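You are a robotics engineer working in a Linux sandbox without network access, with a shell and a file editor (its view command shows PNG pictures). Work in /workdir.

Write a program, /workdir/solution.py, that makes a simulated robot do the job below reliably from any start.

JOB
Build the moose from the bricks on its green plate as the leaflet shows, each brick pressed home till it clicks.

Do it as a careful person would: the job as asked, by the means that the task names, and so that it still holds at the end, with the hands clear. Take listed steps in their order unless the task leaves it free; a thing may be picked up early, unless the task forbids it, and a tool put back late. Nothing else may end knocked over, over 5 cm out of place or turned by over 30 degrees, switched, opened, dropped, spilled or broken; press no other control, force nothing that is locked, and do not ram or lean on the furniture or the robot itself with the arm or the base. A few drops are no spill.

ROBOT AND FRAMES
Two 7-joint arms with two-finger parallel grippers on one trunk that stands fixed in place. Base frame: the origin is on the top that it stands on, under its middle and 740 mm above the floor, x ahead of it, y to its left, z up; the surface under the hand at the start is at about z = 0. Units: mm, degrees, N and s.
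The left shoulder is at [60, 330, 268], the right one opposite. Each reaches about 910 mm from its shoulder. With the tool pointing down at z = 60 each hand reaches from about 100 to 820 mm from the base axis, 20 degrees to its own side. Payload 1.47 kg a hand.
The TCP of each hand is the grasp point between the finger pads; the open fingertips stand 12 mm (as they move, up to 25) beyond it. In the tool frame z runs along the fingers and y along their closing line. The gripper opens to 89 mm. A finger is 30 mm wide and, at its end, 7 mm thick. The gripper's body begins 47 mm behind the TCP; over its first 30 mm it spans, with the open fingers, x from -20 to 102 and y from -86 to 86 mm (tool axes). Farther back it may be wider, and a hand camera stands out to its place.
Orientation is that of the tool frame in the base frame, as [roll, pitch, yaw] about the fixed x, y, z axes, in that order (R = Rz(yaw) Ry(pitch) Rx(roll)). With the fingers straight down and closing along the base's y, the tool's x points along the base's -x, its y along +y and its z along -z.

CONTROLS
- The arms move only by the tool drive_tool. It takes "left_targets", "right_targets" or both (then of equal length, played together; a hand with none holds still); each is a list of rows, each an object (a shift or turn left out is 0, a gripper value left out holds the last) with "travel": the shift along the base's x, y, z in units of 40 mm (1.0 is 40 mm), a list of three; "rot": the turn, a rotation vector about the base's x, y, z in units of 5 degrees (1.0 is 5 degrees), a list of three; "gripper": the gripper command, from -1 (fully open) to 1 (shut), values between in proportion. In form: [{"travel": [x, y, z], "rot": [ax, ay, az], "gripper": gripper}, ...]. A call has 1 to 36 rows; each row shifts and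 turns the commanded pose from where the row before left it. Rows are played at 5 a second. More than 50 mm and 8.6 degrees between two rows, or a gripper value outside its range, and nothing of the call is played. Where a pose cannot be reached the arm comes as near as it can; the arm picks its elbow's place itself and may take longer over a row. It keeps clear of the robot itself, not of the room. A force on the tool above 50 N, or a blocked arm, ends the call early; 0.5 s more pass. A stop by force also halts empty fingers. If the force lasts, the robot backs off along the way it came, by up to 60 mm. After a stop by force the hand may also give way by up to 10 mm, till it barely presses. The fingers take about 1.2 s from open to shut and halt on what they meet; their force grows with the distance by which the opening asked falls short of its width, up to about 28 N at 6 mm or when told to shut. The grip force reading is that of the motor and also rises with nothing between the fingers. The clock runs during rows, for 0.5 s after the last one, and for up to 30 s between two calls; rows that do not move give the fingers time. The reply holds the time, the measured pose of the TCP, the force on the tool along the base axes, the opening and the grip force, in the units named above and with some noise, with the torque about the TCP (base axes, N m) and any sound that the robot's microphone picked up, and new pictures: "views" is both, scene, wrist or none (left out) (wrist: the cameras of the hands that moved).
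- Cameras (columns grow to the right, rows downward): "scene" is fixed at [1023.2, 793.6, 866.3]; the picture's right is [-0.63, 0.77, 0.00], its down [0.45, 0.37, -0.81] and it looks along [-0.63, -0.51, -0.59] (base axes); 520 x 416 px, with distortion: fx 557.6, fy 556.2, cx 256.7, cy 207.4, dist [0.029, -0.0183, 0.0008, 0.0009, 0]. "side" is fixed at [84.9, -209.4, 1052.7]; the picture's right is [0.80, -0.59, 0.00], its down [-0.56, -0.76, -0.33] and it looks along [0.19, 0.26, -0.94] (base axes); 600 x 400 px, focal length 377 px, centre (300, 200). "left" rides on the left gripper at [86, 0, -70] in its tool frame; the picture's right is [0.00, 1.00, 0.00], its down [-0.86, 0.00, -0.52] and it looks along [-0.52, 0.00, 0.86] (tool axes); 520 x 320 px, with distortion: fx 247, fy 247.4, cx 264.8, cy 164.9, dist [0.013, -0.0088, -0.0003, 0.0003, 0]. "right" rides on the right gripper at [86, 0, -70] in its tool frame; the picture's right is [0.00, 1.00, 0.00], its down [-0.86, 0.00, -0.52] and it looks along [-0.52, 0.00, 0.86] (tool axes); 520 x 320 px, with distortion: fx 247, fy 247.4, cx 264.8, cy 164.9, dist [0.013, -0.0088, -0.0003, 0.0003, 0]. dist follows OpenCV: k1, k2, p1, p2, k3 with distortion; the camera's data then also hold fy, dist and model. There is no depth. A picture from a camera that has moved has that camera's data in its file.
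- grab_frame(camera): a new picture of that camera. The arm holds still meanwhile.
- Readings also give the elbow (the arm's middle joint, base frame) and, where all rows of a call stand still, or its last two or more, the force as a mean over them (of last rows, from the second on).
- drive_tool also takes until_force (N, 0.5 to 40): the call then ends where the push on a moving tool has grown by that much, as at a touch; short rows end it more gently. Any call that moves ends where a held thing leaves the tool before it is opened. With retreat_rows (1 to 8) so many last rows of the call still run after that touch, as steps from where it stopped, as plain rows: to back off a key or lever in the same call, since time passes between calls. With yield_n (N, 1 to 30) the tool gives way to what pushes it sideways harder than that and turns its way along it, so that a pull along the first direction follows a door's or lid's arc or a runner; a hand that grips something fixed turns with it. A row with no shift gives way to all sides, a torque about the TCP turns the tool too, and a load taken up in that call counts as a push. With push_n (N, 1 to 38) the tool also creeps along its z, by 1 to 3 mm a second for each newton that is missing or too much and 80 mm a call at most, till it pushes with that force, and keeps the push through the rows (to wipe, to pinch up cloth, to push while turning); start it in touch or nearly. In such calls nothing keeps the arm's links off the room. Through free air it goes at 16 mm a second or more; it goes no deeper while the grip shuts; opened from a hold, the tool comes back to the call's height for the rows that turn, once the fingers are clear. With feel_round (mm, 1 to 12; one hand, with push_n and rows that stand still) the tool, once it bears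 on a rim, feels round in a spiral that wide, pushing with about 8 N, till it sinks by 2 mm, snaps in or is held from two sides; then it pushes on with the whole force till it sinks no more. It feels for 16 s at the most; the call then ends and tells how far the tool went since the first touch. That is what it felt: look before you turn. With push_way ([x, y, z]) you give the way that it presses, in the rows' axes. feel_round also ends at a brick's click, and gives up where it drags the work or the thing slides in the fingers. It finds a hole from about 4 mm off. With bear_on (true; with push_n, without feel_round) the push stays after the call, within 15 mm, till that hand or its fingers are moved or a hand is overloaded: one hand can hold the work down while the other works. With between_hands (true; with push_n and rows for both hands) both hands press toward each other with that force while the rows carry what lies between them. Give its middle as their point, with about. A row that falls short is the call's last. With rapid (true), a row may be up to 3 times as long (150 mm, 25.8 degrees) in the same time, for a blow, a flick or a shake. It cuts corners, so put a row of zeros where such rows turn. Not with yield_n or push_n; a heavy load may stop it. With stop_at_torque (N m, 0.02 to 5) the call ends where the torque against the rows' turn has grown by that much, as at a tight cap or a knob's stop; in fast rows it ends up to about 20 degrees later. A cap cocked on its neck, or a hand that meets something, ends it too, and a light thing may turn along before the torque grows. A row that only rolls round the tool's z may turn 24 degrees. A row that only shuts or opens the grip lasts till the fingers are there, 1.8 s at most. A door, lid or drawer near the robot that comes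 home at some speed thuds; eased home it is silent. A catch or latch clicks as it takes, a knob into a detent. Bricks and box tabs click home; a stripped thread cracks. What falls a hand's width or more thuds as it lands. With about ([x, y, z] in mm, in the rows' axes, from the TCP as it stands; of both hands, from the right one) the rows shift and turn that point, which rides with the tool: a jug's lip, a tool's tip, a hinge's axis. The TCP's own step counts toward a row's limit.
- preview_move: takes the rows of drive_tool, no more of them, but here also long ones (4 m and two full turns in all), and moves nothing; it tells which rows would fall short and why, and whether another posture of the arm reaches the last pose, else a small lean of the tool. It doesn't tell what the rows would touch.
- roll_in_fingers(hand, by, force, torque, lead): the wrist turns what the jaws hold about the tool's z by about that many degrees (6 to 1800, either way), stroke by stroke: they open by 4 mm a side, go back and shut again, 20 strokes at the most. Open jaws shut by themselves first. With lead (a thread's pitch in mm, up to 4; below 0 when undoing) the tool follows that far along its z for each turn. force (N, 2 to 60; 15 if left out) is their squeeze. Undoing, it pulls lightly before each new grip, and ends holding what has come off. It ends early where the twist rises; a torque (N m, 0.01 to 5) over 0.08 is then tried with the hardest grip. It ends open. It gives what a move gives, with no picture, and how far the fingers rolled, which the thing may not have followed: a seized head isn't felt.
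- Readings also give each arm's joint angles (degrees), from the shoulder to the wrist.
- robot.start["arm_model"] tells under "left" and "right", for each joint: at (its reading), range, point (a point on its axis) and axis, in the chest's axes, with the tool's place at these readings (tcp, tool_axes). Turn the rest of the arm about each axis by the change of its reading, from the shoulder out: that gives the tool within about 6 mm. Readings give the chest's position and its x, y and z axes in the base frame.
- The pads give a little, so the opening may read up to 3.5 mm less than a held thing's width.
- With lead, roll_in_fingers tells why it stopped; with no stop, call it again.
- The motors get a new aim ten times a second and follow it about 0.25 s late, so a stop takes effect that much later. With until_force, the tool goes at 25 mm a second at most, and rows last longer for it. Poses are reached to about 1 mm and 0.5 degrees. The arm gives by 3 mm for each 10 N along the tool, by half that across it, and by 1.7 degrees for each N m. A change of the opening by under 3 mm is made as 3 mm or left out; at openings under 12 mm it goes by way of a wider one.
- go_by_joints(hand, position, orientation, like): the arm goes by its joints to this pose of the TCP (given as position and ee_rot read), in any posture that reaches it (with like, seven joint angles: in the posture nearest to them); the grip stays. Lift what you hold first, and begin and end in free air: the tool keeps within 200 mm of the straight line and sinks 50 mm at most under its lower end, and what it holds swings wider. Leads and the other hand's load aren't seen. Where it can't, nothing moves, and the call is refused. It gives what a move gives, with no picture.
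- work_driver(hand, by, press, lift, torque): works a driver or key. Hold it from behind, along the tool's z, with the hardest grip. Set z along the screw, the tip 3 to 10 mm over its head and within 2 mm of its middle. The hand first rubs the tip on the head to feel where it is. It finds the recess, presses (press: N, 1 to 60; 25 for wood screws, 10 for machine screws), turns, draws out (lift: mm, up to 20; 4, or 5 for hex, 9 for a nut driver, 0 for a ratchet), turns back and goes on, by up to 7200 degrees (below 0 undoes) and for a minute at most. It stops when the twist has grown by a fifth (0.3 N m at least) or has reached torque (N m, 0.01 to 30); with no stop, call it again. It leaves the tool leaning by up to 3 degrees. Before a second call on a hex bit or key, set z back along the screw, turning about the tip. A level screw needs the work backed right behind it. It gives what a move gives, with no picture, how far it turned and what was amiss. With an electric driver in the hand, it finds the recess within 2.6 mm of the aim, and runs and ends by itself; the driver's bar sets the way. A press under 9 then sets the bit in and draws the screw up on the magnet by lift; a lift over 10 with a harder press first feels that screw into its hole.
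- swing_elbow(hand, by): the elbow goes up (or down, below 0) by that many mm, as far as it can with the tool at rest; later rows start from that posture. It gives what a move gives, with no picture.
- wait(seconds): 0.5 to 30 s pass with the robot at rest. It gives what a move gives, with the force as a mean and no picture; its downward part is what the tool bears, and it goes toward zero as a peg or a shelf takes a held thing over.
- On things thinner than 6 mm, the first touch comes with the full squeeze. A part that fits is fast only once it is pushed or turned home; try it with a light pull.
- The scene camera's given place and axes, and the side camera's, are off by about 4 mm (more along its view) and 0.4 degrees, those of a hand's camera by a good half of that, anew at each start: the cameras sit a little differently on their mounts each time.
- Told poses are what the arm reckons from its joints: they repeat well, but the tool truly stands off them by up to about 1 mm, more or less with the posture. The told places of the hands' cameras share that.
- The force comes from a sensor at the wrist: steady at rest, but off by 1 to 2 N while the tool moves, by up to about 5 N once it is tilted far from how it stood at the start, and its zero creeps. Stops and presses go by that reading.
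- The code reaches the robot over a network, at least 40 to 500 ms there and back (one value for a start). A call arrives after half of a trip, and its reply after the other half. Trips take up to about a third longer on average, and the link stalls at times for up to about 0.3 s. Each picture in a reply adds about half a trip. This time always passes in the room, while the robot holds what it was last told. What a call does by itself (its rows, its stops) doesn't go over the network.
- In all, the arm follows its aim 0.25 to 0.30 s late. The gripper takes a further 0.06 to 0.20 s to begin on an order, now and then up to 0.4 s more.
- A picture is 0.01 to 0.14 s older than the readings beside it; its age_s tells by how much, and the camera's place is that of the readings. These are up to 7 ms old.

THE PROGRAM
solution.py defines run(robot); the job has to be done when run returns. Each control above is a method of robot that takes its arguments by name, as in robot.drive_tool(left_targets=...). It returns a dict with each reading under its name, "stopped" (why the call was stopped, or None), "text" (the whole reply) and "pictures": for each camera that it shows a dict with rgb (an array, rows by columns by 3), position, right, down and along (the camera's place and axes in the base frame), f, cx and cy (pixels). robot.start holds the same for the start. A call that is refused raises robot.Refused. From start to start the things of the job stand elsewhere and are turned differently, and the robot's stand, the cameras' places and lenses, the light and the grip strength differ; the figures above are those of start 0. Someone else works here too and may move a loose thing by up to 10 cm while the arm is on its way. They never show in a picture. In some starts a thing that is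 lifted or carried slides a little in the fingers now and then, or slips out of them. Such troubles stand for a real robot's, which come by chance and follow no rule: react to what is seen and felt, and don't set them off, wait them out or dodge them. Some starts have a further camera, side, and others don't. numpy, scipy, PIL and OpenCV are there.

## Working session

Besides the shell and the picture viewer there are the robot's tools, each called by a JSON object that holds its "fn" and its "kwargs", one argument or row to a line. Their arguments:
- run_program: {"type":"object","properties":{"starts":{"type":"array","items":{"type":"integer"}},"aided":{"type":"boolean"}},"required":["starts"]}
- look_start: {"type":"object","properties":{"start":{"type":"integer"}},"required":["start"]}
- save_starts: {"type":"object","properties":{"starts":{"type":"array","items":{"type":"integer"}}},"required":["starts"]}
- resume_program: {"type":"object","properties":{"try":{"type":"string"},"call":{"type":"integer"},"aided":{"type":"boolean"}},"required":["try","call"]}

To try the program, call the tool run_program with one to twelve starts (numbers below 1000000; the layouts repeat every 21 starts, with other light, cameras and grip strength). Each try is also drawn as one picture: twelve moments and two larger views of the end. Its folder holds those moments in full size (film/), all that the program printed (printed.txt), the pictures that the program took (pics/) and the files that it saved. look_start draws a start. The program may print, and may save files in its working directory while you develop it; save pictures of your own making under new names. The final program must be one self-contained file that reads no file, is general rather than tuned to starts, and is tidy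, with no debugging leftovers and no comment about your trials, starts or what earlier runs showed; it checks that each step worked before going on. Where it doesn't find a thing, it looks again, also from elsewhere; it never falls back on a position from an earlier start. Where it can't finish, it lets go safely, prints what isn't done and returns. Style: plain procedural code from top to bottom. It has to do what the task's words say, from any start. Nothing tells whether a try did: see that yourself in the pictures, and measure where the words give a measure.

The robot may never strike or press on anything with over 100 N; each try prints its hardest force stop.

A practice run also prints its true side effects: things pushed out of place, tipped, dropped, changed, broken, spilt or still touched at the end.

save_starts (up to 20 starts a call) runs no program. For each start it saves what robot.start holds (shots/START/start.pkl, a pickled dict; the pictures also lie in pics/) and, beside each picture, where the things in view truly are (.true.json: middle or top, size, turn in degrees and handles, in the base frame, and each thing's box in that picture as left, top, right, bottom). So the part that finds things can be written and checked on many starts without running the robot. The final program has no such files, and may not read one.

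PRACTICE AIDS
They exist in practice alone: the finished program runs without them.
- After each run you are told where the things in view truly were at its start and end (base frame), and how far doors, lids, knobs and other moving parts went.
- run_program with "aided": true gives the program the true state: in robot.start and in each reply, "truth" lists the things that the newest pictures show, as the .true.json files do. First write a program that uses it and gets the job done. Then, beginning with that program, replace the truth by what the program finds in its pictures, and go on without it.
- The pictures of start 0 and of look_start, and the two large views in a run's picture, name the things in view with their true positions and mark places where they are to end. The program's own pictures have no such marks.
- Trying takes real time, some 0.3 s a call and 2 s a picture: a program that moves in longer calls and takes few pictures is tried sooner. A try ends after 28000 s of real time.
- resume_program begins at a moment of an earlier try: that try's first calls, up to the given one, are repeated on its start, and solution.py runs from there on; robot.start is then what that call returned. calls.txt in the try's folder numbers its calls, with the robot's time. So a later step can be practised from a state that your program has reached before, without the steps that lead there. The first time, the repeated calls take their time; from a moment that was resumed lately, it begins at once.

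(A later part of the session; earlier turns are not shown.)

{"fn": "run_program", "kwargs": {
  "starts": [0,1,2,3,4,5,6,7,8,9,10,11]
}}

```text
start 0: the program ran to its end; ended at 41 s after 17 calls; force stops 0; side effects: none; picture: runs/009_start0/film.png
truly, at the start (base frame, mm): green base plate middle [164.0, -139.0, 12.0], turned 114.0 degrees; grey two-by-two brick middle [115.0, 194.0, 12.0], turned -123.0 degrees; grey two-by-two brick middle [182.0, -285.0, 16.0], turned 92.0 degrees; white two-by-two brick middle [454.0, -123.0, 21.0], turned -107.0 degrees; brown two-by-two brick middle [392.0, 45.0, 21.0], turned -43.0 degrees; brown two-by-two brick middle [284.0, -112.0, 21.0], turned 165.0 degrees; white two-by-two brick middle [386.0, 280.0, 21.0], turned -167.0 degrees; brown two-by-six brick middle [277.0, 375.0, 21.0], turned 78.0 degrees; yellow two-by-two brick middle [292.0, 483.0, 18.0], turned 90.0 degrees; brown two-by-three brick middle [255.0, 147.0, 21.0], turned -25.0 degrees; brown two-by-four brick middle [244.0, 44.0, 21.0], turned 6.0 degrees; brown two-by-two sloped brick middle [378.0, 333.0, 21.0], turned -118.0 degrees; brown two-by-four brick middle [430.0, -225.0, 21.0], turned -75.0 degrees; brown two-by-two brick middle [93.0, 89.0, 12.0], turned -154.0 degrees; black two-by-three sloped brick middle [376.0, -303.0, 21.0], turned -34.0 degrees; beige two-by-six building plate middle [277.0, -341.0, 14.0], turned -25.0 degrees
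truly, at the end (base frame, mm): green base plate middle [164.0, -139.0, 12.0], turned 114.0 degrees; grey two-by-two brick middle [115.0, 194.0, 12.0], turned -123.0 degrees; grey two-by-two brick middle [182.0, -285.0, 16.0], turned 92.0 degrees; white two-by-two brick middle [454.0, -123.0, 21.0], turned -107.0 degrees; brown two-by-two brick middle [392.0, 45.0, 21.0], turned -43.0 degrees; brown two-by-two brick middle [284.0, -112.0, 21.0], turned 165.0 degrees; white two-by-two brick middle [386.0, 280.0, 21.0], turned -167.0 degrees; brown two-by-six brick middle [277.0, 375.0, 21.0], turned 78.0 degrees; yellow two-by-two brick middle [292.0, 483.0, 18.0], turned 90.0 degrees; brown two-by-three brick middle [255.0, 147.0, 21.0], turned -25.0 degrees; brown two-by-four brick middle [244.0, 44.0, 21.0], turned 6.0 degrees; brown two-by-two sloped brick middle [378.0, 333.0, 21.0], turned -118.0 degrees; brown two-by-four brick middle [430.0, -225.0, 21.0], turned -75.0 degrees; brown two-by-two brick middle [93.0, 89.0, 12.0], turned -154.0 degrees; black two-by-three sloped brick middle [376.0, -303.0, 21.0], turned -34.0 degrees; beige two-by-six building plate middle [277.0, -341.0, 14.0], turned -25.0 degrees
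joints left [ -27.  -15.    0.  125.    0.   70. -117.] [-25.5, -29.8, -1.6, 132.8, -0.5, 77.1, -116.5] [ 0.1  0.2 -0.1] 3.5 []
joints right [ -27.  -15.    0.  125.    0.   70. -117.] [-25.5, -29.6, -1.2, 132.7, -0.7, 77.0, -116.4] [ 1.3  0.7 -0.5] 6.1 []

start 1: the program ran to its end; ended at 42 s after 17 calls; force stops 0; side effects: none; picture: runs/009_start1/film.png
truly, at the start (base frame, mm): green base plate middle [298.0, -123.0, 14.0], turned 91.0 degrees; grey two-by-two brick middle [177.0, -73.0, 21.0], turned 151.0 degrees; grey two-by-two brick middle [90.0, -233.0, 12.0], turned 123.0 degrees; white two-by-two brick middle [374.0, -299.0, 21.0], turned -4.0 degrees; brown two-by-two brick middle [361.0, 37.0, 21.0], turned -26.0 degrees; brown two-by-two brick middle [164.0, -400.0, 21.0], turned -169.0 degrees; white two-by-two brick middle [352.0, 124.0, 21.0], turned -2.0 degrees; brown two-by-six brick middle [221.0, 155.0, 21.0], turned -159.0 degrees; yellow two-by-two brick middle [32.0, 121.0, 12.0], turned -68.0 degrees; brown two-by-three brick middle [136.0, 197.0, 17.0], turned 93.0 degrees; brown two-by-four brick middle [-14.0, -211.0, 12.0], turned -87.0 degrees; brown two-by-two sloped brick middle [361.0, 185.0, 21.0], turned 54.0 degrees; brown two-by-four brick middle [340.0, -372.0, 21.0], turned 150.0 degrees; brown two-by-two brick middle [242.0, 7.0, 21.0], turned -38.0 degrees; black two-by-three sloped brick middle [313.0, -524.0, 21.0], turned -124.0 degrees; beige two-by-six building plate middle [212.0, -508.0, 14.0], turned -58.0 degrees
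truly, at the end (base frame, mm): green base plate middle [298.0, -123.0, 14.0], turned 91.0 degrees; grey two-by-two brick middle [177.0, -73.0, 21.0], turned 151.0 degrees; grey two-by-two brick middle [90.0, -233.0, 12.0], turned 123.0 degrees; white two-by-two brick middle [374.0, -299.0, 21.0], turned -4.0 degrees; brown two-by-two brick middle [361.0, 37.0, 21.0], turned -26.0 degrees; brown two-by-two brick middle [164.0, -400.0, 21.0], turned -169.0 degrees; white two-by-two brick middle [352.0, 124.0, 21.0], turned -2.0 degrees; brown two-by-six brick middle [221.0, 155.0, 21.0], turned -159.0 degrees; yellow two-by-two brick middle [32.0, 121.0, 12.0], turned -68.0 degrees; brown two-by-three brick middle [136.0, 197.0, 17.0], turned 93.0 degrees; brown two-by-four brick middle [-14.0, -211.0, 12.0], turned -87.0 degrees; brown two-by-two sloped brick middle [361.0, 185.0, 21.0], turned 54.0 degrees; brown two-by-four brick middle [340.0, -372.0, 21.0], turned 150.0 degrees; brown two-by-two brick middle [242.0, 7.0, 21.0], turned -38.0 degrees; black two-by-three sloped brick middle [313.0, -524.0, 21.0], turned -124.0 degrees; beige two-by-six building plate middle [212.0, -508.0, 14.0], turned -58.0 degrees
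joints left [ -27.  -15.    0.  125.    0.   70. -117.] [-25.3, -29.6, -1.5, 132.6, -0.8, 77.3, -116.5] [0.7 0.  0. ] 3.8 []
joints right [ -27.  -15.    0.  125.    0.   70. -117.] [-26.4, -29.9, -0.8, 132.9, -0.5, 77.0, -116.8] [ 0.2 -0.3  0. ] 9.0 []

start 2: the program ran to its end; ended at 49 s after 17 calls; force stops 0; side effects: none; picture: runs/009_start2/film.png
truly, at the start (base frame, mm): green base plate middle [302.0, 25.0, 14.0], turned 93.0 degrees; grey two-by-two brick middle [78.0, 169.0, 12.0], turned 41.0 degrees; grey two-by-two brick middle [256.0, -126.0, 21.0], turned -10.0 degrees; white two-by-two brick middle [459.0, -75.0, 21.0], turned -116.0 degrees; brown two-by-two brick middle [400.0, -130.0, 21.0], turned 115.0 degrees; brown two-by-two brick middle [209.0, -236.0, 21.0], turned -130.0 degrees; white two-by-two brick middle [455.0, 324.0, 21.0], turned 4.0 degrees; brown two-by-six brick middle [328.0, 310.0, 21.0], turned 48.0 degrees; yellow two-by-two brick middle [207.0, 4.0, 21.0], turned -3.0 degrees; brown two-by-three brick middle [313.0, 425.0, 18.0], turned 72.0 degrees; brown two-by-four brick middle [160.0, -73.0, 12.0], turned -107.0 degrees; brown two-by-two sloped brick middle [403.0, 307.0, 21.0], turned 101.0 degrees; brown two-by-four brick middle [378.0, -251.0, 21.0], turned -69.0 degrees; brown two-by-two brick middle [233.0, 359.0, 21.0], turned 61.0 degrees; black two-by-three sloped brick middle [372.0, -423.0, 21.0], turned 169.0 degrees; beige two-by-six building plate middle [237.0, -350.0, 14.0], turned 102.0 degrees
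truly, at the end (base frame, mm): green base plate middle [302.0, 25.0, 14.0], turned 93.0 degrees; grey two-by-two brick middle [78.0, 169.0, 12.0], turned 41.0 degrees; grey two-by-two brick middle [256.0, -126.0, 21.0], turned -10.0 degrees; white two-by-two brick middle [459.0, -75.0, 21.0], turned -116.0 degrees; brown two-by-two brick middle [400.0, -130.0, 21.0], turned 115.0 degrees; brown two-by-two brick middle [209.0, -236.0, 21.0], turned -130.0 degrees; white two-by-two brick middle [455.0, 324.0, 21.0], turned 4.0 degrees; brown two-by-six brick middle [328.0, 310.0, 21.0], turned 48.0 degrees; yellow two-by-two brick middle [207.0, 4.0, 21.0], turned -3.0 degrees; brown two-by-three brick middle [313.0, 425.0, 18.0], turned 72.0 degrees; brown two-by-four brick middle [160.0, -73.0, 12.0], turned -107.0 degrees; brown two-by-two sloped brick middle [403.0, 307.0, 21.0], turned 101.0 degrees; brown two-by-four brick middle [378.0, -251.0, 21.0], turned -69.0 degrees; brown two-by-two brick middle [233.0, 359.0, 21.0], turned 61.0 degrees; black two-by-three sloped brick middle [372.0, -423.0, 21.0], turned 169.0 degrees; beige two-by-six building plate middle [237.0, -350.0, 14.0], turned 102.0 degrees
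joints left [ -27.  -15.    0.  125.    0.   70. -117.] [-25.5, -29.8, -1.5, 132.7, -0.8, 77.2, -116.6] [ 0.1  0.6 -0.1] 3.5 []
joints right [ -27.  -15.    0.  125.    0.   70. -117.] [-25.4, -30.0, -1.5, 132.9, -0.9, 77.0, -116.4] [0.1 0.  0. ] 6.5 []

start 3: the program ran to its end; ended at 45 s after 17 calls; force stops 0; side effects: none; picture: runs/009_start3/film.png
truly, at the start (base frame, mm): green base plate middle [348.0, 127.0, 14.0], turned 91.0 degrees; grey two-by-two brick middle [187.0, 520.0, 17.0], turned -178.0 degrees; grey two-by-two brick middle [115.0, 142.0, 12.0], turned -136.0 degrees; white two-by-two brick middle [359.0, -34.0, 21.0], turned -77.0 degrees; brown two-by-two brick middle [452.0, 27.0, 21.0], turned -52.0 degrees; brown two-by-two brick middle [256.0, 129.0, 21.0], turned 170.0 degrees; white two-by-two brick middle [440.0, 523.0, 21.0], turned 93.0 degrees; brown two-by-six brick middle [291.0, 426.0, 21.0], turned 59.0 degrees; yellow two-by-two brick middle [214.0, 407.0, 21.0], turned 91.0 degrees; brown two-by-three brick middle [344.0, 333.0, 21.0], turned -11.0 degrees; brown two-by-four brick middle [153.0, 16.0, 12.0], turned -31.0 degrees; brown two-by-two sloped brick middle [384.0, 557.0, 21.0], turned 64.0 degrees; brown two-by-four brick middle [395.0, -106.0, 21.0], turned 29.0 degrees; brown two-by-two brick middle [187.0, 202.0, 17.0], turned -122.0 degrees; black two-by-three sloped brick middle [451.0, -187.0, 21.0], turned 100.0 degrees; beige two-by-six building plate middle [335.0, -262.0, 14.0], turned -179.0 degrees
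truly, at the end (base frame, mm): green base plate middle [348.0, 127.0, 14.0], turned 91.0 degrees; grey two-by-two brick middle [187.0, 520.0, 17.0], turned -178.0 degrees; grey two-by-two brick middle [115.0, 142.0, 12.0], turned -136.0 degrees; white two-by-two brick middle [359.0, -34.0, 21.0], turned -77.0 degrees; brown two-by-two brick middle [452.0, 27.0, 21.0], turned -52.0 degrees; brown two-by-two brick middle [256.0, 129.0, 21.0], turned 170.0 degrees; white two-by-two brick middle [440.0, 523.0, 21.0], turned 93.0 degrees; brown two-by-six brick middle [291.0, 426.0, 21.0], turned 59.0 degrees; yellow two-by-two brick middle [214.0, 407.0, 21.0], turned 91.0 degrees; brown two-by-three brick middle [344.0, 333.0, 21.0], turned -11.0 degrees; brown two-by-four brick middle [153.0, 16.0, 12.0], turned -31.0 degrees; brown two-by-two sloped brick middle [384.0, 557.0, 21.0], turned 64.0 degrees; brown two-by-four brick middle [395.0, -106.0, 21.0], turned 29.0 degrees; brown two-by-two brick middle [187.0, 202.0, 17.0], turned -122.0 degrees; black two-by-three sloped brick middle [451.0, -187.0, 21.0], turned 100.0 degrees; beige two-by-six building plate middle [335.0, -262.0, 14.0], turned -179.0 degrees
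joints left [ -27.  -15.    0.  125.    0.   70. -117.] [-24.1, -30.1, -2.7, 132.9, -1.2, 77.1, -115.9] [-0.4 -0.4  0.3] 7.1 []
joints right [ -27.  -15.    0.  125.    0.   70. -117.] [-25.2, -30.0, -1.6, 133.0, -0.8, 76.8, -116.6] [ 0.6  0.3 -0.6] 9.8 []

start 4: the program ran to its end; ended at 44 s after 17 calls; force stops 0; side effects: none; picture: runs/009_start4/film.png
truly, at the start (base frame, mm): green base plate middle [318.0, 68.0, 14.0], turned 169.0 degrees; grey two-by-two brick middle [92.0, 63.0, 12.0], turned -124.0 degrees; grey two-by-two brick middle [163.0, 142.0, 12.0], turned 98.0 degrees; white two-by-two brick middle [408.0, -107.0, 21.0], turned 45.0 degrees; brown two-by-two brick middle [357.0, 213.0, 21.0], turned -90.0 degrees; brown two-by-two brick middle [145.0, -45.0, 12.0], turned -127.0 degrees; white two-by-two brick middle [435.0, 402.0, 21.0], turned 35.0 degrees; brown two-by-six brick middle [296.0, 374.0, 21.0], turned -89.0 degrees; yellow two-by-two brick middle [226.0, 347.0, 21.0], turned 35.0 degrees; brown two-by-three brick middle [226.0, 206.0, 21.0], turned 162.0 degrees; brown two-by-four brick middle [135.0, -203.0, 12.0], turned -94.0 degrees; brown two-by-two sloped brick middle [357.0, 338.0, 21.0], turned -175.0 degrees; brown two-by-four brick middle [405.0, -208.0, 21.0], turned -144.0 degrees; brown two-by-two brick middle [139.0, 200.0, 12.0], turned 39.0 degrees; black two-by-three sloped brick middle [376.0, -310.0, 21.0], turned -78.0 degrees; beige two-by-six building plate middle [300.0, -381.0, 14.0], turned 105.0 degrees
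truly, at the end (base frame, mm): green base plate middle [318.0, 68.0, 14.0], turned 169.0 degrees; grey two-by-two brick middle [92.0, 63.0, 12.0], turned -124.0 degrees; grey two-by-two brick middle [163.0, 142.0, 12.0], turned 98.0 degrees; white two-by-two brick middle [408.0, -107.0, 21.0], turned 45.0 degrees; brown two-by-two brick middle [357.0, 213.0, 21.0], turned -90.0 degrees; brown two-by-two brick middle [145.0, -45.0, 12.0], turned -127.0 degrees; white two-by-two brick middle [435.0, 402.0, 21.0], turned 35.0 degrees; brown two-by-six brick middle [296.0, 374.0, 21.0], turned -89.0 degrees; yellow two-by-two brick middle [226.0, 347.0, 21.0], turned 35.0 degrees; brown two-by-three brick middle [226.0, 206.0, 21.0], turned 162.0 degrees; brown two-by-four brick middle [135.0, -203.0, 12.0], turned -94.0 degrees; brown two-by-two sloped brick middle [357.0, 338.0, 21.0], turned -175.0 degrees; brown two-by-four brick middle [405.0, -208.0, 21.0], turned -144.0 degrees; brown two-by-two brick middle [139.0, 200.0, 12.0], turned 39.0 degrees; black two-by-three sloped brick middle [376.0, -310.0, 21.0], turned -78.0 degrees; beige two-by-six building plate middle [300.0, -381.0, 14.0], turned 105.0 degrees
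joints left [ -27.  -15.    0.  125.    0.   70. -117.] [-25.6, -30.0, -1.4, 132.9, -0.6, 77.1, -116.5] [-0.3 -0.6 -0.2] 3.9 []
joints right [ -27.  -15.    0.  125.    0.   70. -117.] [-25.7, -30.1, -1.3, 133.1, -0.7, 76.8, -116.8] [ 0.3  0.1 -0.1] 6.7 []

start 5: the program ran to its end; ended at 42 s after 17 calls; force stops 0; side effects: none; picture: runs/009_start5/film.png
truly, at the start (base frame, mm): green base plate middle [310.0, -84.0, 14.0], turned -178.0 degrees; grey two-by-two brick middle [104.0, 48.0, 12.0], turned -39.0 degrees; grey two-by-two brick middle [186.0, -357.0, 17.0], turned -101.0 degrees; white two-by-two brick middle [357.0, -191.0, 21.0], turned 147.0 degrees; brown two-by-two brick middle [446.0, -113.0, 21.0], turned 166.0 degrees; brown two-by-two brick middle [251.0, 1.0, 21.0], turned -161.0 degrees; white two-by-two brick middle [374.0, 182.0, 21.0], turned -18.0 degrees; brown two-by-six brick middle [15.0, 220.0, 12.0], turned 135.0 degrees; yellow two-by-two brick middle [145.0, -10.0, 12.0], turned 165.0 degrees; brown two-by-three brick middle [324.0, 53.0, 21.0], turned 53.0 degrees; brown two-by-four brick middle [118.0, -182.0, 12.0], turned 137.0 degrees; brown two-by-two sloped brick middle [395.0, 347.0, 21.0], turned -73.0 degrees; brown two-by-four brick middle [429.0, -341.0, 21.0], turned 43.0 degrees; brown two-by-two brick middle [277.0, 137.0, 21.0], turned -91.0 degrees; black two-by-three sloped brick middle [373.0, -435.0, 21.0], turned -159.0 degrees; beige two-by-six building plate middle [288.0, -415.0, 14.0], turned 91.0 degrees
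truly, at the end (base frame, mm): green base plate middle [310.0, -84.0, 14.0], turned -178.0 degrees; grey two-by-two brick middle [104.0, 48.0, 12.0], turned -39.0 degrees; grey two-by-two brick middle [186.0, -357.0, 17.0], turned -101.0 degrees; white two-by-two brick middle [357.0, -191.0, 21.0], turned 147.0 degrees; brown two-by-two brick middle [446.0, -113.0, 21.0], turned 166.0 degrees; brown two-by-two brick middle [251.0, 1.0, 21.0], turned -161.0 degrees; white two-by-two brick middle [374.0, 182.0, 21.0], turned -18.0 degrees; brown two-by-six brick middle [15.0, 220.0, 12.0], turned 135.0 degrees; yellow two-by-two brick middle [145.0, -10.0, 12.0], turned 165.0 degrees; brown two-by-three brick middle [324.0, 53.0, 21.0], turned 53.0 degrees; brown two-by-four brick middle [118.0, -182.0, 12.0], turned 137.0 degrees; brown two-by-two sloped brick middle [395.0, 347.0, 21.0], turned -73.0 degrees; brown two-by-four brick middle [429.0, -341.0, 21.0], turned 43.0 degrees; brown two-by-two brick middle [277.0, 137.0, 21.0], turned -91.0 degrees; black two-by-three sloped brick middle [373.0, -435.0, 21.0], turned -159.0 degrees; beige two-by-six building plate middle [288.0, -415.0, 14.0], turned 91.0 degrees
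joints left [ -27.  -15.    0.  125.    0.   70. -117.] [-25.7, -30.1, -1.5, 133.0, -0.8, 77.1, -116.3] [-1.3  0.8  0. ] 2.7 []
joints right [ -27.  -15.    0.  125.    0.   70. -117.] [-25.1, -30.0, -1.7, 132.9, -0.9, 77.0, -116.3] [0.3 0.2 0.2] 8.6 []

start 6: the program ran to its end; ended at 49 s after 17 calls; force stops 0; side effects: none; picture: runs/009_start6/film.png
truly, at the start (base frame, mm): green base plate middle [347.0, -143.0, 14.0], turned 91.0 degrees; grey two-by-two brick middle [327.0, -13.0, 21.0], turned -159.0 degrees; grey two-by-two brick middle [233.0, -443.0, 21.0], turned 125.0 degrees; white two-by-two brick middle [446.0, -262.0, 21.0], turned 73.0 degrees; brown two-by-two brick middle [416.0, 7.0, 21.0], turned 113.0 degrees; brown two-by-two brick middle [154.0, -308.0, 12.0], turned 109.0 degrees; white two-by-two brick middle [386.0, 147.0, 21.0], turned 154.0 degrees; brown two-by-six brick middle [164.0, 147.0, 17.0], turned 172.0 degrees; yellow two-by-two brick middle [183.0, 14.0, 16.0], turned -164.0 degrees; brown two-by-three brick middle [248.0, -32.0, 21.0], turned -10.0 degrees; brown two-by-four brick middle [127.0, -151.0, 12.0], turned -22.0 degrees; brown two-by-two sloped brick middle [446.0, 220.0, 21.0], turned -8.0 degrees; brown two-by-four brick middle [435.0, -456.0, 21.0], turned -89.0 degrees; brown two-by-two brick middle [296.0, 102.0, 21.0], turned -62.0 degrees; black two-by-three sloped brick middle [368.0, -427.0, 21.0], turned 170.0 degrees; beige two-by-six building plate middle [256.0, -535.0, 14.0], turned 40.0 degrees
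truly, at the end (base frame, mm): green base plate middle [347.0, -143.0, 14.0], turned 91.0 degrees; grey two-by-two brick middle [327.0, -13.0, 21.0], turned -159.0 degrees; grey two-by-two brick middle [233.0, -443.0, 21.0], turned 125.0 degrees; white two-by-two brick middle [446.0, -262.0, 21.0], turned 73.0 degrees; brown two-by-two brick middle [416.0, 7.0, 21.0], turned 113.0 degrees; brown two-by-two brick middle [154.0, -308.0, 12.0], turned 109.0 degrees; white two-by-two brick middle [386.0, 147.0, 21.0], turned 154.0 degrees; brown two-by-six brick middle [164.0, 147.0, 17.0], turned 172.0 degrees; yellow two-by-two brick middle [183.0, 14.0, 16.0], turned -164.0 degrees; brown two-by-three brick middle [248.0, -32.0, 21.0], turned -10.0 degrees; brown two-by-four brick middle [127.0, -151.0, 12.0], turned -22.0 degrees; brown two-by-two sloped brick middle [446.0, 220.0, 21.0], turned -8.0 degrees; brown two-by-four brick middle [435.0, -456.0, 21.0], turned -89.0 degrees; brown two-by-two brick middle [296.0, 102.0, 21.0], turned -62.0 degrees; black two-by-three sloped brick middle [368.0, -427.0, 21.0], turned 170.0 degrees; beige two-by-six building plate middle [256.0, -535.0, 14.0], turned 40.0 degrees
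joints left [ -27.  -15.    0.  125.    0.   70. -117.] [-25.3, -29.7, -1.4, 132.6, -0.9, 77.2, -116.4] [ 1.4 -0.4  0.7] 3.8 []
joints right [ -27.  -15.    0.  125.    0.   70. -117.] [-25.4, -30.1, -1.4, 133.0, -0.9, 76.9, -116.5] [0.2 0.2 0.1] 10.0 []
  off right [ 0.3 -2.   0.3] None

start 7: the program ran to its end; ended at 45 s after 17 calls; force stops 0; side effects: none; picture: runs/009_start7/film.png
truly, at the start (base frame, mm): green base plate middle [348.0, 27.0, 14.0], turned 91.0 degrees; grey two-by-two brick middle [253.0, -69.0, 21.0], turned 126.0 degrees; grey two-by-two brick middle [244.0, 5.0, 21.0], turned -22.0 degrees; white two-by-two brick middle [435.0, -153.0, 21.0], turned 49.0 degrees; brown two-by-two brick middle [400.0, 149.0, 21.0], turned -160.0 degrees; brown two-by-two brick middle [50.0, -113.0, 12.0], turned 3.0 degrees; white two-by-two brick middle [427.0, 457.0, 21.0], turned -146.0 degrees; brown two-by-six brick middle [180.0, 396.0, 18.0], turned -55.0 degrees; yellow two-by-two brick middle [76.0, 106.0, 12.0], turned 126.0 degrees; brown two-by-three brick middle [293.0, 390.0, 21.0], turned 178.0 degrees; brown two-by-four brick middle [148.0, -251.0, 12.0], turned -15.0 degrees; brown two-by-two sloped brick middle [441.0, 301.0, 21.0], turned -122.0 degrees; brown two-by-four brick middle [358.0, -201.0, 21.0], turned 93.0 degrees; brown two-by-two brick middle [150.0, 150.0, 12.0], turned -140.0 degrees; black two-by-three sloped brick middle [382.0, -305.0, 21.0], turned -119.0 degrees; beige two-by-six building plate middle [150.0, -75.0, 5.0], turned -108.0 degrees
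truly, at the end (base frame, mm): green base plate middle [348.0, 27.0, 14.0], turned 91.0 degrees; grey two-by-two brick middle [253.0, -69.0, 21.0], turned 126.0 degrees; grey two-by-two brick middle [244.0, 5.0, 21.0], turned -22.0 degrees; white two-by-two brick middle [435.0, -153.0, 21.0], turned 49.0 degrees; brown two-by-two brick middle [400.0, 149.0, 21.0], turned -160.0 degrees; brown two-by-two brick middle [50.0, -113.0, 12.0], turned 3.0 degrees; white two-by-two brick middle [427.0, 457.0, 21.0], turned -146.0 degrees; brown two-by-six brick middle [180.0, 396.0, 18.0], turned -55.0 degrees; yellow two-by-two brick middle [76.0, 106.0, 12.0], turned 126.0 degrees; brown two-by-three brick middle [293.0, 390.0, 21.0], turned 178.0 degrees; brown two-by-four brick middle [148.0, -251.0, 12.0], turned -15.0 degrees; brown two-by-two sloped brick middle [441.0, 301.0, 21.0], turned -122.0 degrees; brown two-by-four brick middle [358.0, -201.0, 21.0], turned 93.0 degrees; brown two-by-two brick middle [150.0, 150.0, 12.0], turned -140.0 degrees; black two-by-three sloped brick middle [382.0, -305.0, 21.0], turned -119.0 degrees; beige two-by-six building plate middle [150.0, -75.0, 5.0], turned -108.0 degrees
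joints left [ -27.  -15.    0.  125.    0.   70. -117.] [-25.6, -30.2, -1.4, 133.1, -0.7, 76.9, -116.5] [-0.7  0.   0.2] 3.4 []
joints right [ -27.  -15.    0.  125.    0.   70. -117.] [-25.5, -30.0, -1.5, 133.0, -0.8, 77.0, -116.6] [-0.1 -0.2 -0.3] 6.4 []

start 8: the program ran to its end; ended at 51 s after 17 calls; force stops 0; side effects: none; picture: runs/009_start8/film.png
truly, at the start (base frame, mm): green base plate middle [348.0, -23.0, 14.0], turned 91.0 degrees; grey two-by-two brick middle [106.0, -108.0, 12.0], turned -64.0 degrees; grey two-by-two brick middle [233.0, -237.0, 21.0], turned 103.0 degrees; white two-by-two brick middle [413.0, -189.0, 21.0], turned -11.0 degrees; brown two-by-two brick middle [432.0, -11.0, 21.0], turned 31.0 degrees; brown two-by-two brick middle [136.0, -174.0, 12.0], turned -51.0 degrees; white two-by-two brick middle [400.0, 410.0, 21.0], turned 2.0 degrees; brown two-by-six brick middle [261.0, 278.0, 21.0], turned 38.0 degrees; yellow two-by-two brick middle [132.0, 176.0, 12.0], turned -73.0 degrees; brown two-by-three brick middle [50.0, 177.0, 12.0], turned -9.0 degrees; brown two-by-four brick middle [230.0, -68.0, 21.0], turned 80.0 degrees; brown two-by-two sloped brick middle [455.0, 328.0, 21.0], turned -35.0 degrees; brown two-by-four brick middle [404.0, -420.0, 21.0], turned 135.0 degrees; brown two-by-two brick middle [42.0, 241.0, 12.0], turned 55.0 degrees; black two-by-three sloped brick middle [437.0, -332.0, 21.0], turned 102.0 degrees; beige two-by-six building plate middle [337.0, -344.0, 14.0], turned 172.0 degrees
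truly, at the end (base frame, mm): green base plate middle [348.0, -23.0, 14.0], turned 91.0 degrees; grey two-by-two brick middle [106.0, -108.0, 12.0], turned -64.0 degrees; grey two-by-two brick middle [233.0, -237.0, 21.0], turned 103.0 degrees; white two-by-two brick middle [413.0, -189.0, 21.0], turned -11.0 degrees; brown two-by-two brick middle [432.0, -11.0, 21.0], turned 31.0 degrees; brown two-by-two brick middle [136.0, -174.0, 12.0], turned -51.0 degrees; white two-by-two brick middle [400.0, 410.0, 21.0], turned 2.0 degrees; brown two-by-six brick middle [261.0, 278.0, 21.0], turned 38.0 degrees; yellow two-by-two brick middle [132.0, 176.0, 12.0], turned -73.0 degrees; brown two-by-three brick middle [50.0, 177.0, 12.0], turned -9.0 degrees; brown two-by-four brick middle [230.0, -68.0, 21.0], turned 80.0 degrees; brown two-by-two sloped brick middle [455.0, 328.0, 21.0], turned -35.0 degrees; brown two-by-four brick middle [404.0, -420.0, 21.0], turned 135.0 degrees; brown two-by-two brick middle [42.0, 241.0, 12.0], turned 55.0 degrees; black two-by-three sloped brick middle [437.0, -332.0, 21.0], turned 102.0 degrees; beige two-by-six building plate middle [337.0, -344.0, 14.0], turned 172.0 degrees
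joints left [ -27.  -15.    0.  125.    0.   70. -117.] [-25.7, -29.9, -1.4, 132.9, -0.7, 77.1, -116.9] [-0.3  0.5 -0.1] 3.9 []
joints right [ -27.  -15.    0.  125.    0.   70. -117.] [-25.8, -29.7, -1.3, 132.7, -0.6, 77.3, -116.5] [ 0.  -0.2 -0.1] 6.8 []
  off left [ 2.  -0.4  0.1] None
  off left [-2.5  1.   0.3] None

start 9: the program ran to its end; ended at 46 s after 17 calls; force stops 0; side effects: none; picture: runs/009_start9/film.png
truly, at the start (base frame, mm): green base plate middle [348.0, -73.0, 14.0], turned 91.0 degrees; grey two-by-two brick middle [217.0, -161.0, 21.0], turned 74.0 degrees; grey two-by-two brick middle [32.0, -221.0, 12.0], turned 118.0 degrees; white two-by-two brick middle [435.0, -205.0, 21.0], turned -23.0 degrees; brown two-by-two brick middle [435.0, 81.0, 21.0], turned 51.0 degrees; brown two-by-two brick middle [213.0, -401.0, 21.0], turned -59.0 degrees; white two-by-two brick middle [460.0, 162.0, 21.0], turned 23.0 degrees; brown two-by-six brick middle [272.0, 376.0, 18.0], turned -30.0 degrees; yellow two-by-two brick middle [135.0, -75.0, 12.0], turned 70.0 degrees; brown two-by-three brick middle [253.0, 8.0, 21.0], turned -106.0 degrees; brown two-by-four brick middle [125.0, -201.0, 12.0], turned -57.0 degrees; brown two-by-two sloped brick middle [451.0, 336.0, 21.0], turned 178.0 degrees; brown two-by-four brick middle [371.0, -472.0, 21.0], turned 84.0 degrees; brown two-by-two brick middle [294.0, 73.0, 21.0], turned 176.0 degrees; black two-by-three sloped brick middle [379.0, -315.0, 21.0], turned 120.0 degrees; beige two-by-six building plate middle [344.0, -390.0, 14.0], turned 2.0 degrees
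truly, at the end (base frame, mm): green base plate middle [348.0, -73.0, 14.0], turned 91.0 degrees; grey two-by-two brick middle [217.0, -161.0, 21.0], turned 74.0 degrees; grey two-by-two brick middle [32.0, -221.0, 12.0], turned 118.0 degrees; white two-by-two brick middle [435.0, -205.0, 21.0], turned -23.0 degrees; brown two-by-two brick middle [435.0, 81.0, 21.0], turned 51.0 degrees; brown two-by-two brick middle [213.0, -401.0, 21.0], turned -59.0 degrees; white two-by-two brick middle [460.0, 162.0, 21.0], turned 23.0 degrees; brown two-by-six brick middle [272.0, 376.0, 18.0], turned -30.0 degrees; yellow two-by-two brick middle [135.0, -75.0, 12.0], turned 70.0 degrees; brown two-by-three brick middle [253.0, 8.0, 21.0], turned -106.0 degrees; brown two-by-four brick middle [125.0, -201.0, 12.0], turned -57.0 degrees; brown two-by-two sloped brick middle [451.0, 336.0, 21.0], turned 178.0 degrees; brown two-by-four brick middle [371.0, -472.0, 21.0], turned 84.0 degrees; brown two-by-two brick middle [294.0, 73.0, 21.0], turned 176.0 degrees; black two-by-three sloped brick middle [379.0, -315.0, 21.0], turned 120.0 degrees; beige two-by-six building plate middle [344.0, -390.0, 14.0], turned 2.0 degrees
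joints left [ -27.  -15.    0.  125.    0.   70. -117.] [-25.7, -30.1, -1.5, 133.1, -0.5, 76.9, -117.0] [-0.9  0.4 -0.1] 3.0 []
joints right [ -27.  -15.    0.  125.    0.   70. -117.] [-24.8, -30.1, -1.9, 133.1, -1.1, 76.9, -116.3] [ 0.1  0.5 -0.2] 9.1 []

start 10: the program ran to its end; ended at 41 s after 17 calls; force stops 0; side effects: none; picture: runs/009_start10/film.png
truly, at the start (base frame, mm): green base plate middle [298.0, -23.0, 14.0], turned 91.0 degrees; grey two-by-two brick middle [205.0, 406.0, 21.0], turned -47.0 degrees; grey two-by-two brick middle [254.0, -392.0, 21.0], turned -137.0 degrees; white two-by-two brick middle [369.0, 106.0, 21.0], turned -56.0 degrees; brown two-by-two brick middle [307.0, 163.0, 21.0], turned -90.0 degrees; brown two-by-two brick middle [152.0, 38.0, 21.0], turned -71.0 degrees; white two-by-two brick middle [365.0, 229.0, 21.0], turned 34.0 degrees; brown two-by-six brick middle [84.0, 132.0, 12.0], turned -113.0 degrees; yellow two-by-two brick middle [255.0, 112.0, 21.0], turned -140.0 degrees; brown two-by-three brick middle [181.0, 120.0, 21.0], turned 173.0 degrees; brown two-by-four brick middle [133.0, -96.0, 16.0], turned 91.0 degrees; brown two-by-two sloped brick middle [408.0, 326.0, 21.0], turned -116.0 degrees; brown two-by-four brick middle [327.0, -307.0, 21.0], turned -129.0 degrees; brown two-by-two brick middle [-11.0, 235.0, 12.0], turned 133.0 degrees; black two-by-three sloped brick middle [404.0, -339.0, 21.0], turned 142.0 degrees; beige two-by-six building plate middle [3.0, -133.0, 5.0], turned -85.0 degrees
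truly, at the end (base frame, mm): green base plate middle [298.0, -23.0, 14.0], turned 91.0 degrees; grey two-by-two brick middle [205.0, 406.0, 21.0], turned -47.0 degrees; grey two-by-two brick middle [254.0, -392.0, 21.0], turned -137.0 degrees; white two-by-two brick middle [369.0, 106.0, 21.0], turned -56.0 degrees; brown two-by-two brick middle [307.0, 163.0, 21.0], turned -90.0 degrees; brown two-by-two brick middle [152.0, 38.0, 21.0], turned -71.0 degrees; white two-by-two brick middle [365.0, 229.0, 21.0], turned 34.0 degrees; brown two-by-six brick middle [84.0, 132.0, 12.0], turned -113.0 degrees; yellow two-by-two brick middle [255.0, 112.0, 21.0], turned -140.0 degrees; brown two-by-three brick middle [181.0, 120.0, 21.0], turned 173.0 degrees; brown two-by-four brick middle [133.0, -96.0, 16.0], turned 91.0 degrees; brown two-by-two sloped brick middle [408.0, 326.0, 21.0], turned -116.0 degrees; brown two-by-four brick middle [327.0, -307.0, 21.0], turned -129.0 degrees; brown two-by-two brick middle [-11.0, 235.0, 12.0], turned 133.0 degrees; black two-by-three sloped brick middle [404.0, -339.0, 21.0], turned 142.0 degrees; beige two-by-six building plate middle [3.0, -133.0, 5.0], turned -85.0 degrees
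joints left [ -27.  -15.    0.  125.    0.   70. -117.] [-25.5, -30.0, -1.3, 132.8, -0.8, 77.1, -116.3] [ 0.4 -1.   0.5] 3.6 []
joints right [ -27.  -15.    0.  125.    0.   70. -117.] [-25.7, -29.9, -1.3, 132.9, -0.8, 77.0, -116.7] [-0.4 -0.5 -0.3] 6.0 []

start 11: the program ran to its end; ended at 38 s after 17 calls; force stops 0; side effects: none; picture: runs/009_start11/film.png
truly, at the start (base frame, mm): green base plate middle [270.0, 21.0, 14.0], turned -69.0 degrees; grey two-by-two brick middle [61.0, 223.0, 12.0], turned 28.0 degrees; grey two-by-two brick middle [87.0, -153.0, 12.0], turned 61.0 degrees; white two-by-two brick middle [314.0, -232.0, 21.0], turned 150.0 degrees; brown two-by-two brick middle [388.0, -27.0, 21.0], turned -120.0 degrees; brown two-by-two brick middle [198.0, -225.0, 21.0], turned -144.0 degrees; white two-by-two brick middle [345.0, 246.0, 21.0], turned 46.0 degrees; brown two-by-six brick middle [86.0, 33.0, 12.0], turned -89.0 degrees; yellow two-by-two brick middle [22.0, 91.0, 12.0], turned -7.0 degrees; brown two-by-three brick middle [245.0, 420.0, 18.0], turned 150.0 degrees; brown two-by-four brick middle [217.0, -381.0, 21.0], turned 49.0 degrees; brown two-by-two sloped brick middle [311.0, 354.0, 21.0], turned -92.0 degrees; brown two-by-four brick middle [386.0, -246.0, 21.0], turned -176.0 degrees; brown two-by-two brick middle [260.0, 272.0, 21.0], turned -20.0 degrees; black two-by-three sloped brick middle [331.0, -408.0, 21.0], turned 23.0 degrees; beige two-by-six building plate middle [276.0, -303.0, 14.0], turned -164.0 degrees
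truly, at the end (base frame, mm): green base plate middle [270.0, 21.0, 14.0], turned -69.0 degrees; grey two-by-two brick middle [61.0, 223.0, 12.0], turned 28.0 degrees; grey two-by-two brick middle [87.0, -153.0, 12.0], turned 61.0 degrees; white two-by-two brick middle [314.0, -232.0, 21.0], turned 150.0 degrees; brown two-by-two brick middle [388.0, -27.0, 21.0], turned -120.0 degrees; brown two-by-two brick middle [198.0, -225.0, 21.0], turned -144.0 degrees; white two-by-two brick middle [345.0, 246.0, 21.0], turned 46.0 degrees; brown two-by-six brick middle [86.0, 33.0, 12.0], turned -89.0 degrees; yellow two-by-two brick middle [22.0, 91.0, 12.0], turned -7.0 degrees; brown two-by-three brick middle [245.0, 420.0, 18.0], turned 150.0 degrees; brown two-by-four brick middle [217.0, -381.0, 21.0], turned 49.0 degrees; brown two-by-two sloped brick middle [311.0, 354.0, 21.0], turned -92.0 degrees; brown two-by-four brick middle [386.0, -246.0, 21.0], turned -176.0 degrees; brown two-by-two brick middle [260.0, 272.0, 21.0], turned -20.0 degrees; black two-by-three sloped brick middle [331.0, -408.0, 21.0], turned 23.0 degrees; beige two-by-six building plate middle [276.0, -303.0, 14.0], turned -164.0 degrees
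joints left [ -27.  -15.    0.  125.    0.   70. -117.] [-25.7, -29.8, -1.5, 132.8, -0.4, 77.1, -117.0] [0.2 0.5 0. ] 3.2 []
joints right [ -27.  -15.    0.  125.    0.   70. -117.] [-25.6, -30.1, -1.4, 133.0, -0.6, 76.9, -116.8] [ 0.3  0.  -0.1] 5.8 []
```

```bash
cd /workdir; ls runs; ls -la runs/009_start*/p.pkl | wc -l
```

```text
003_start0
004_start0
005_start2
006_start2
007_start1
008_start1
009_start0
009_start1
009_start10
009_start11
009_start2
009_start3
009_start4
009_start5
009_start6
009_start7
009_start8
009_start9
12
```

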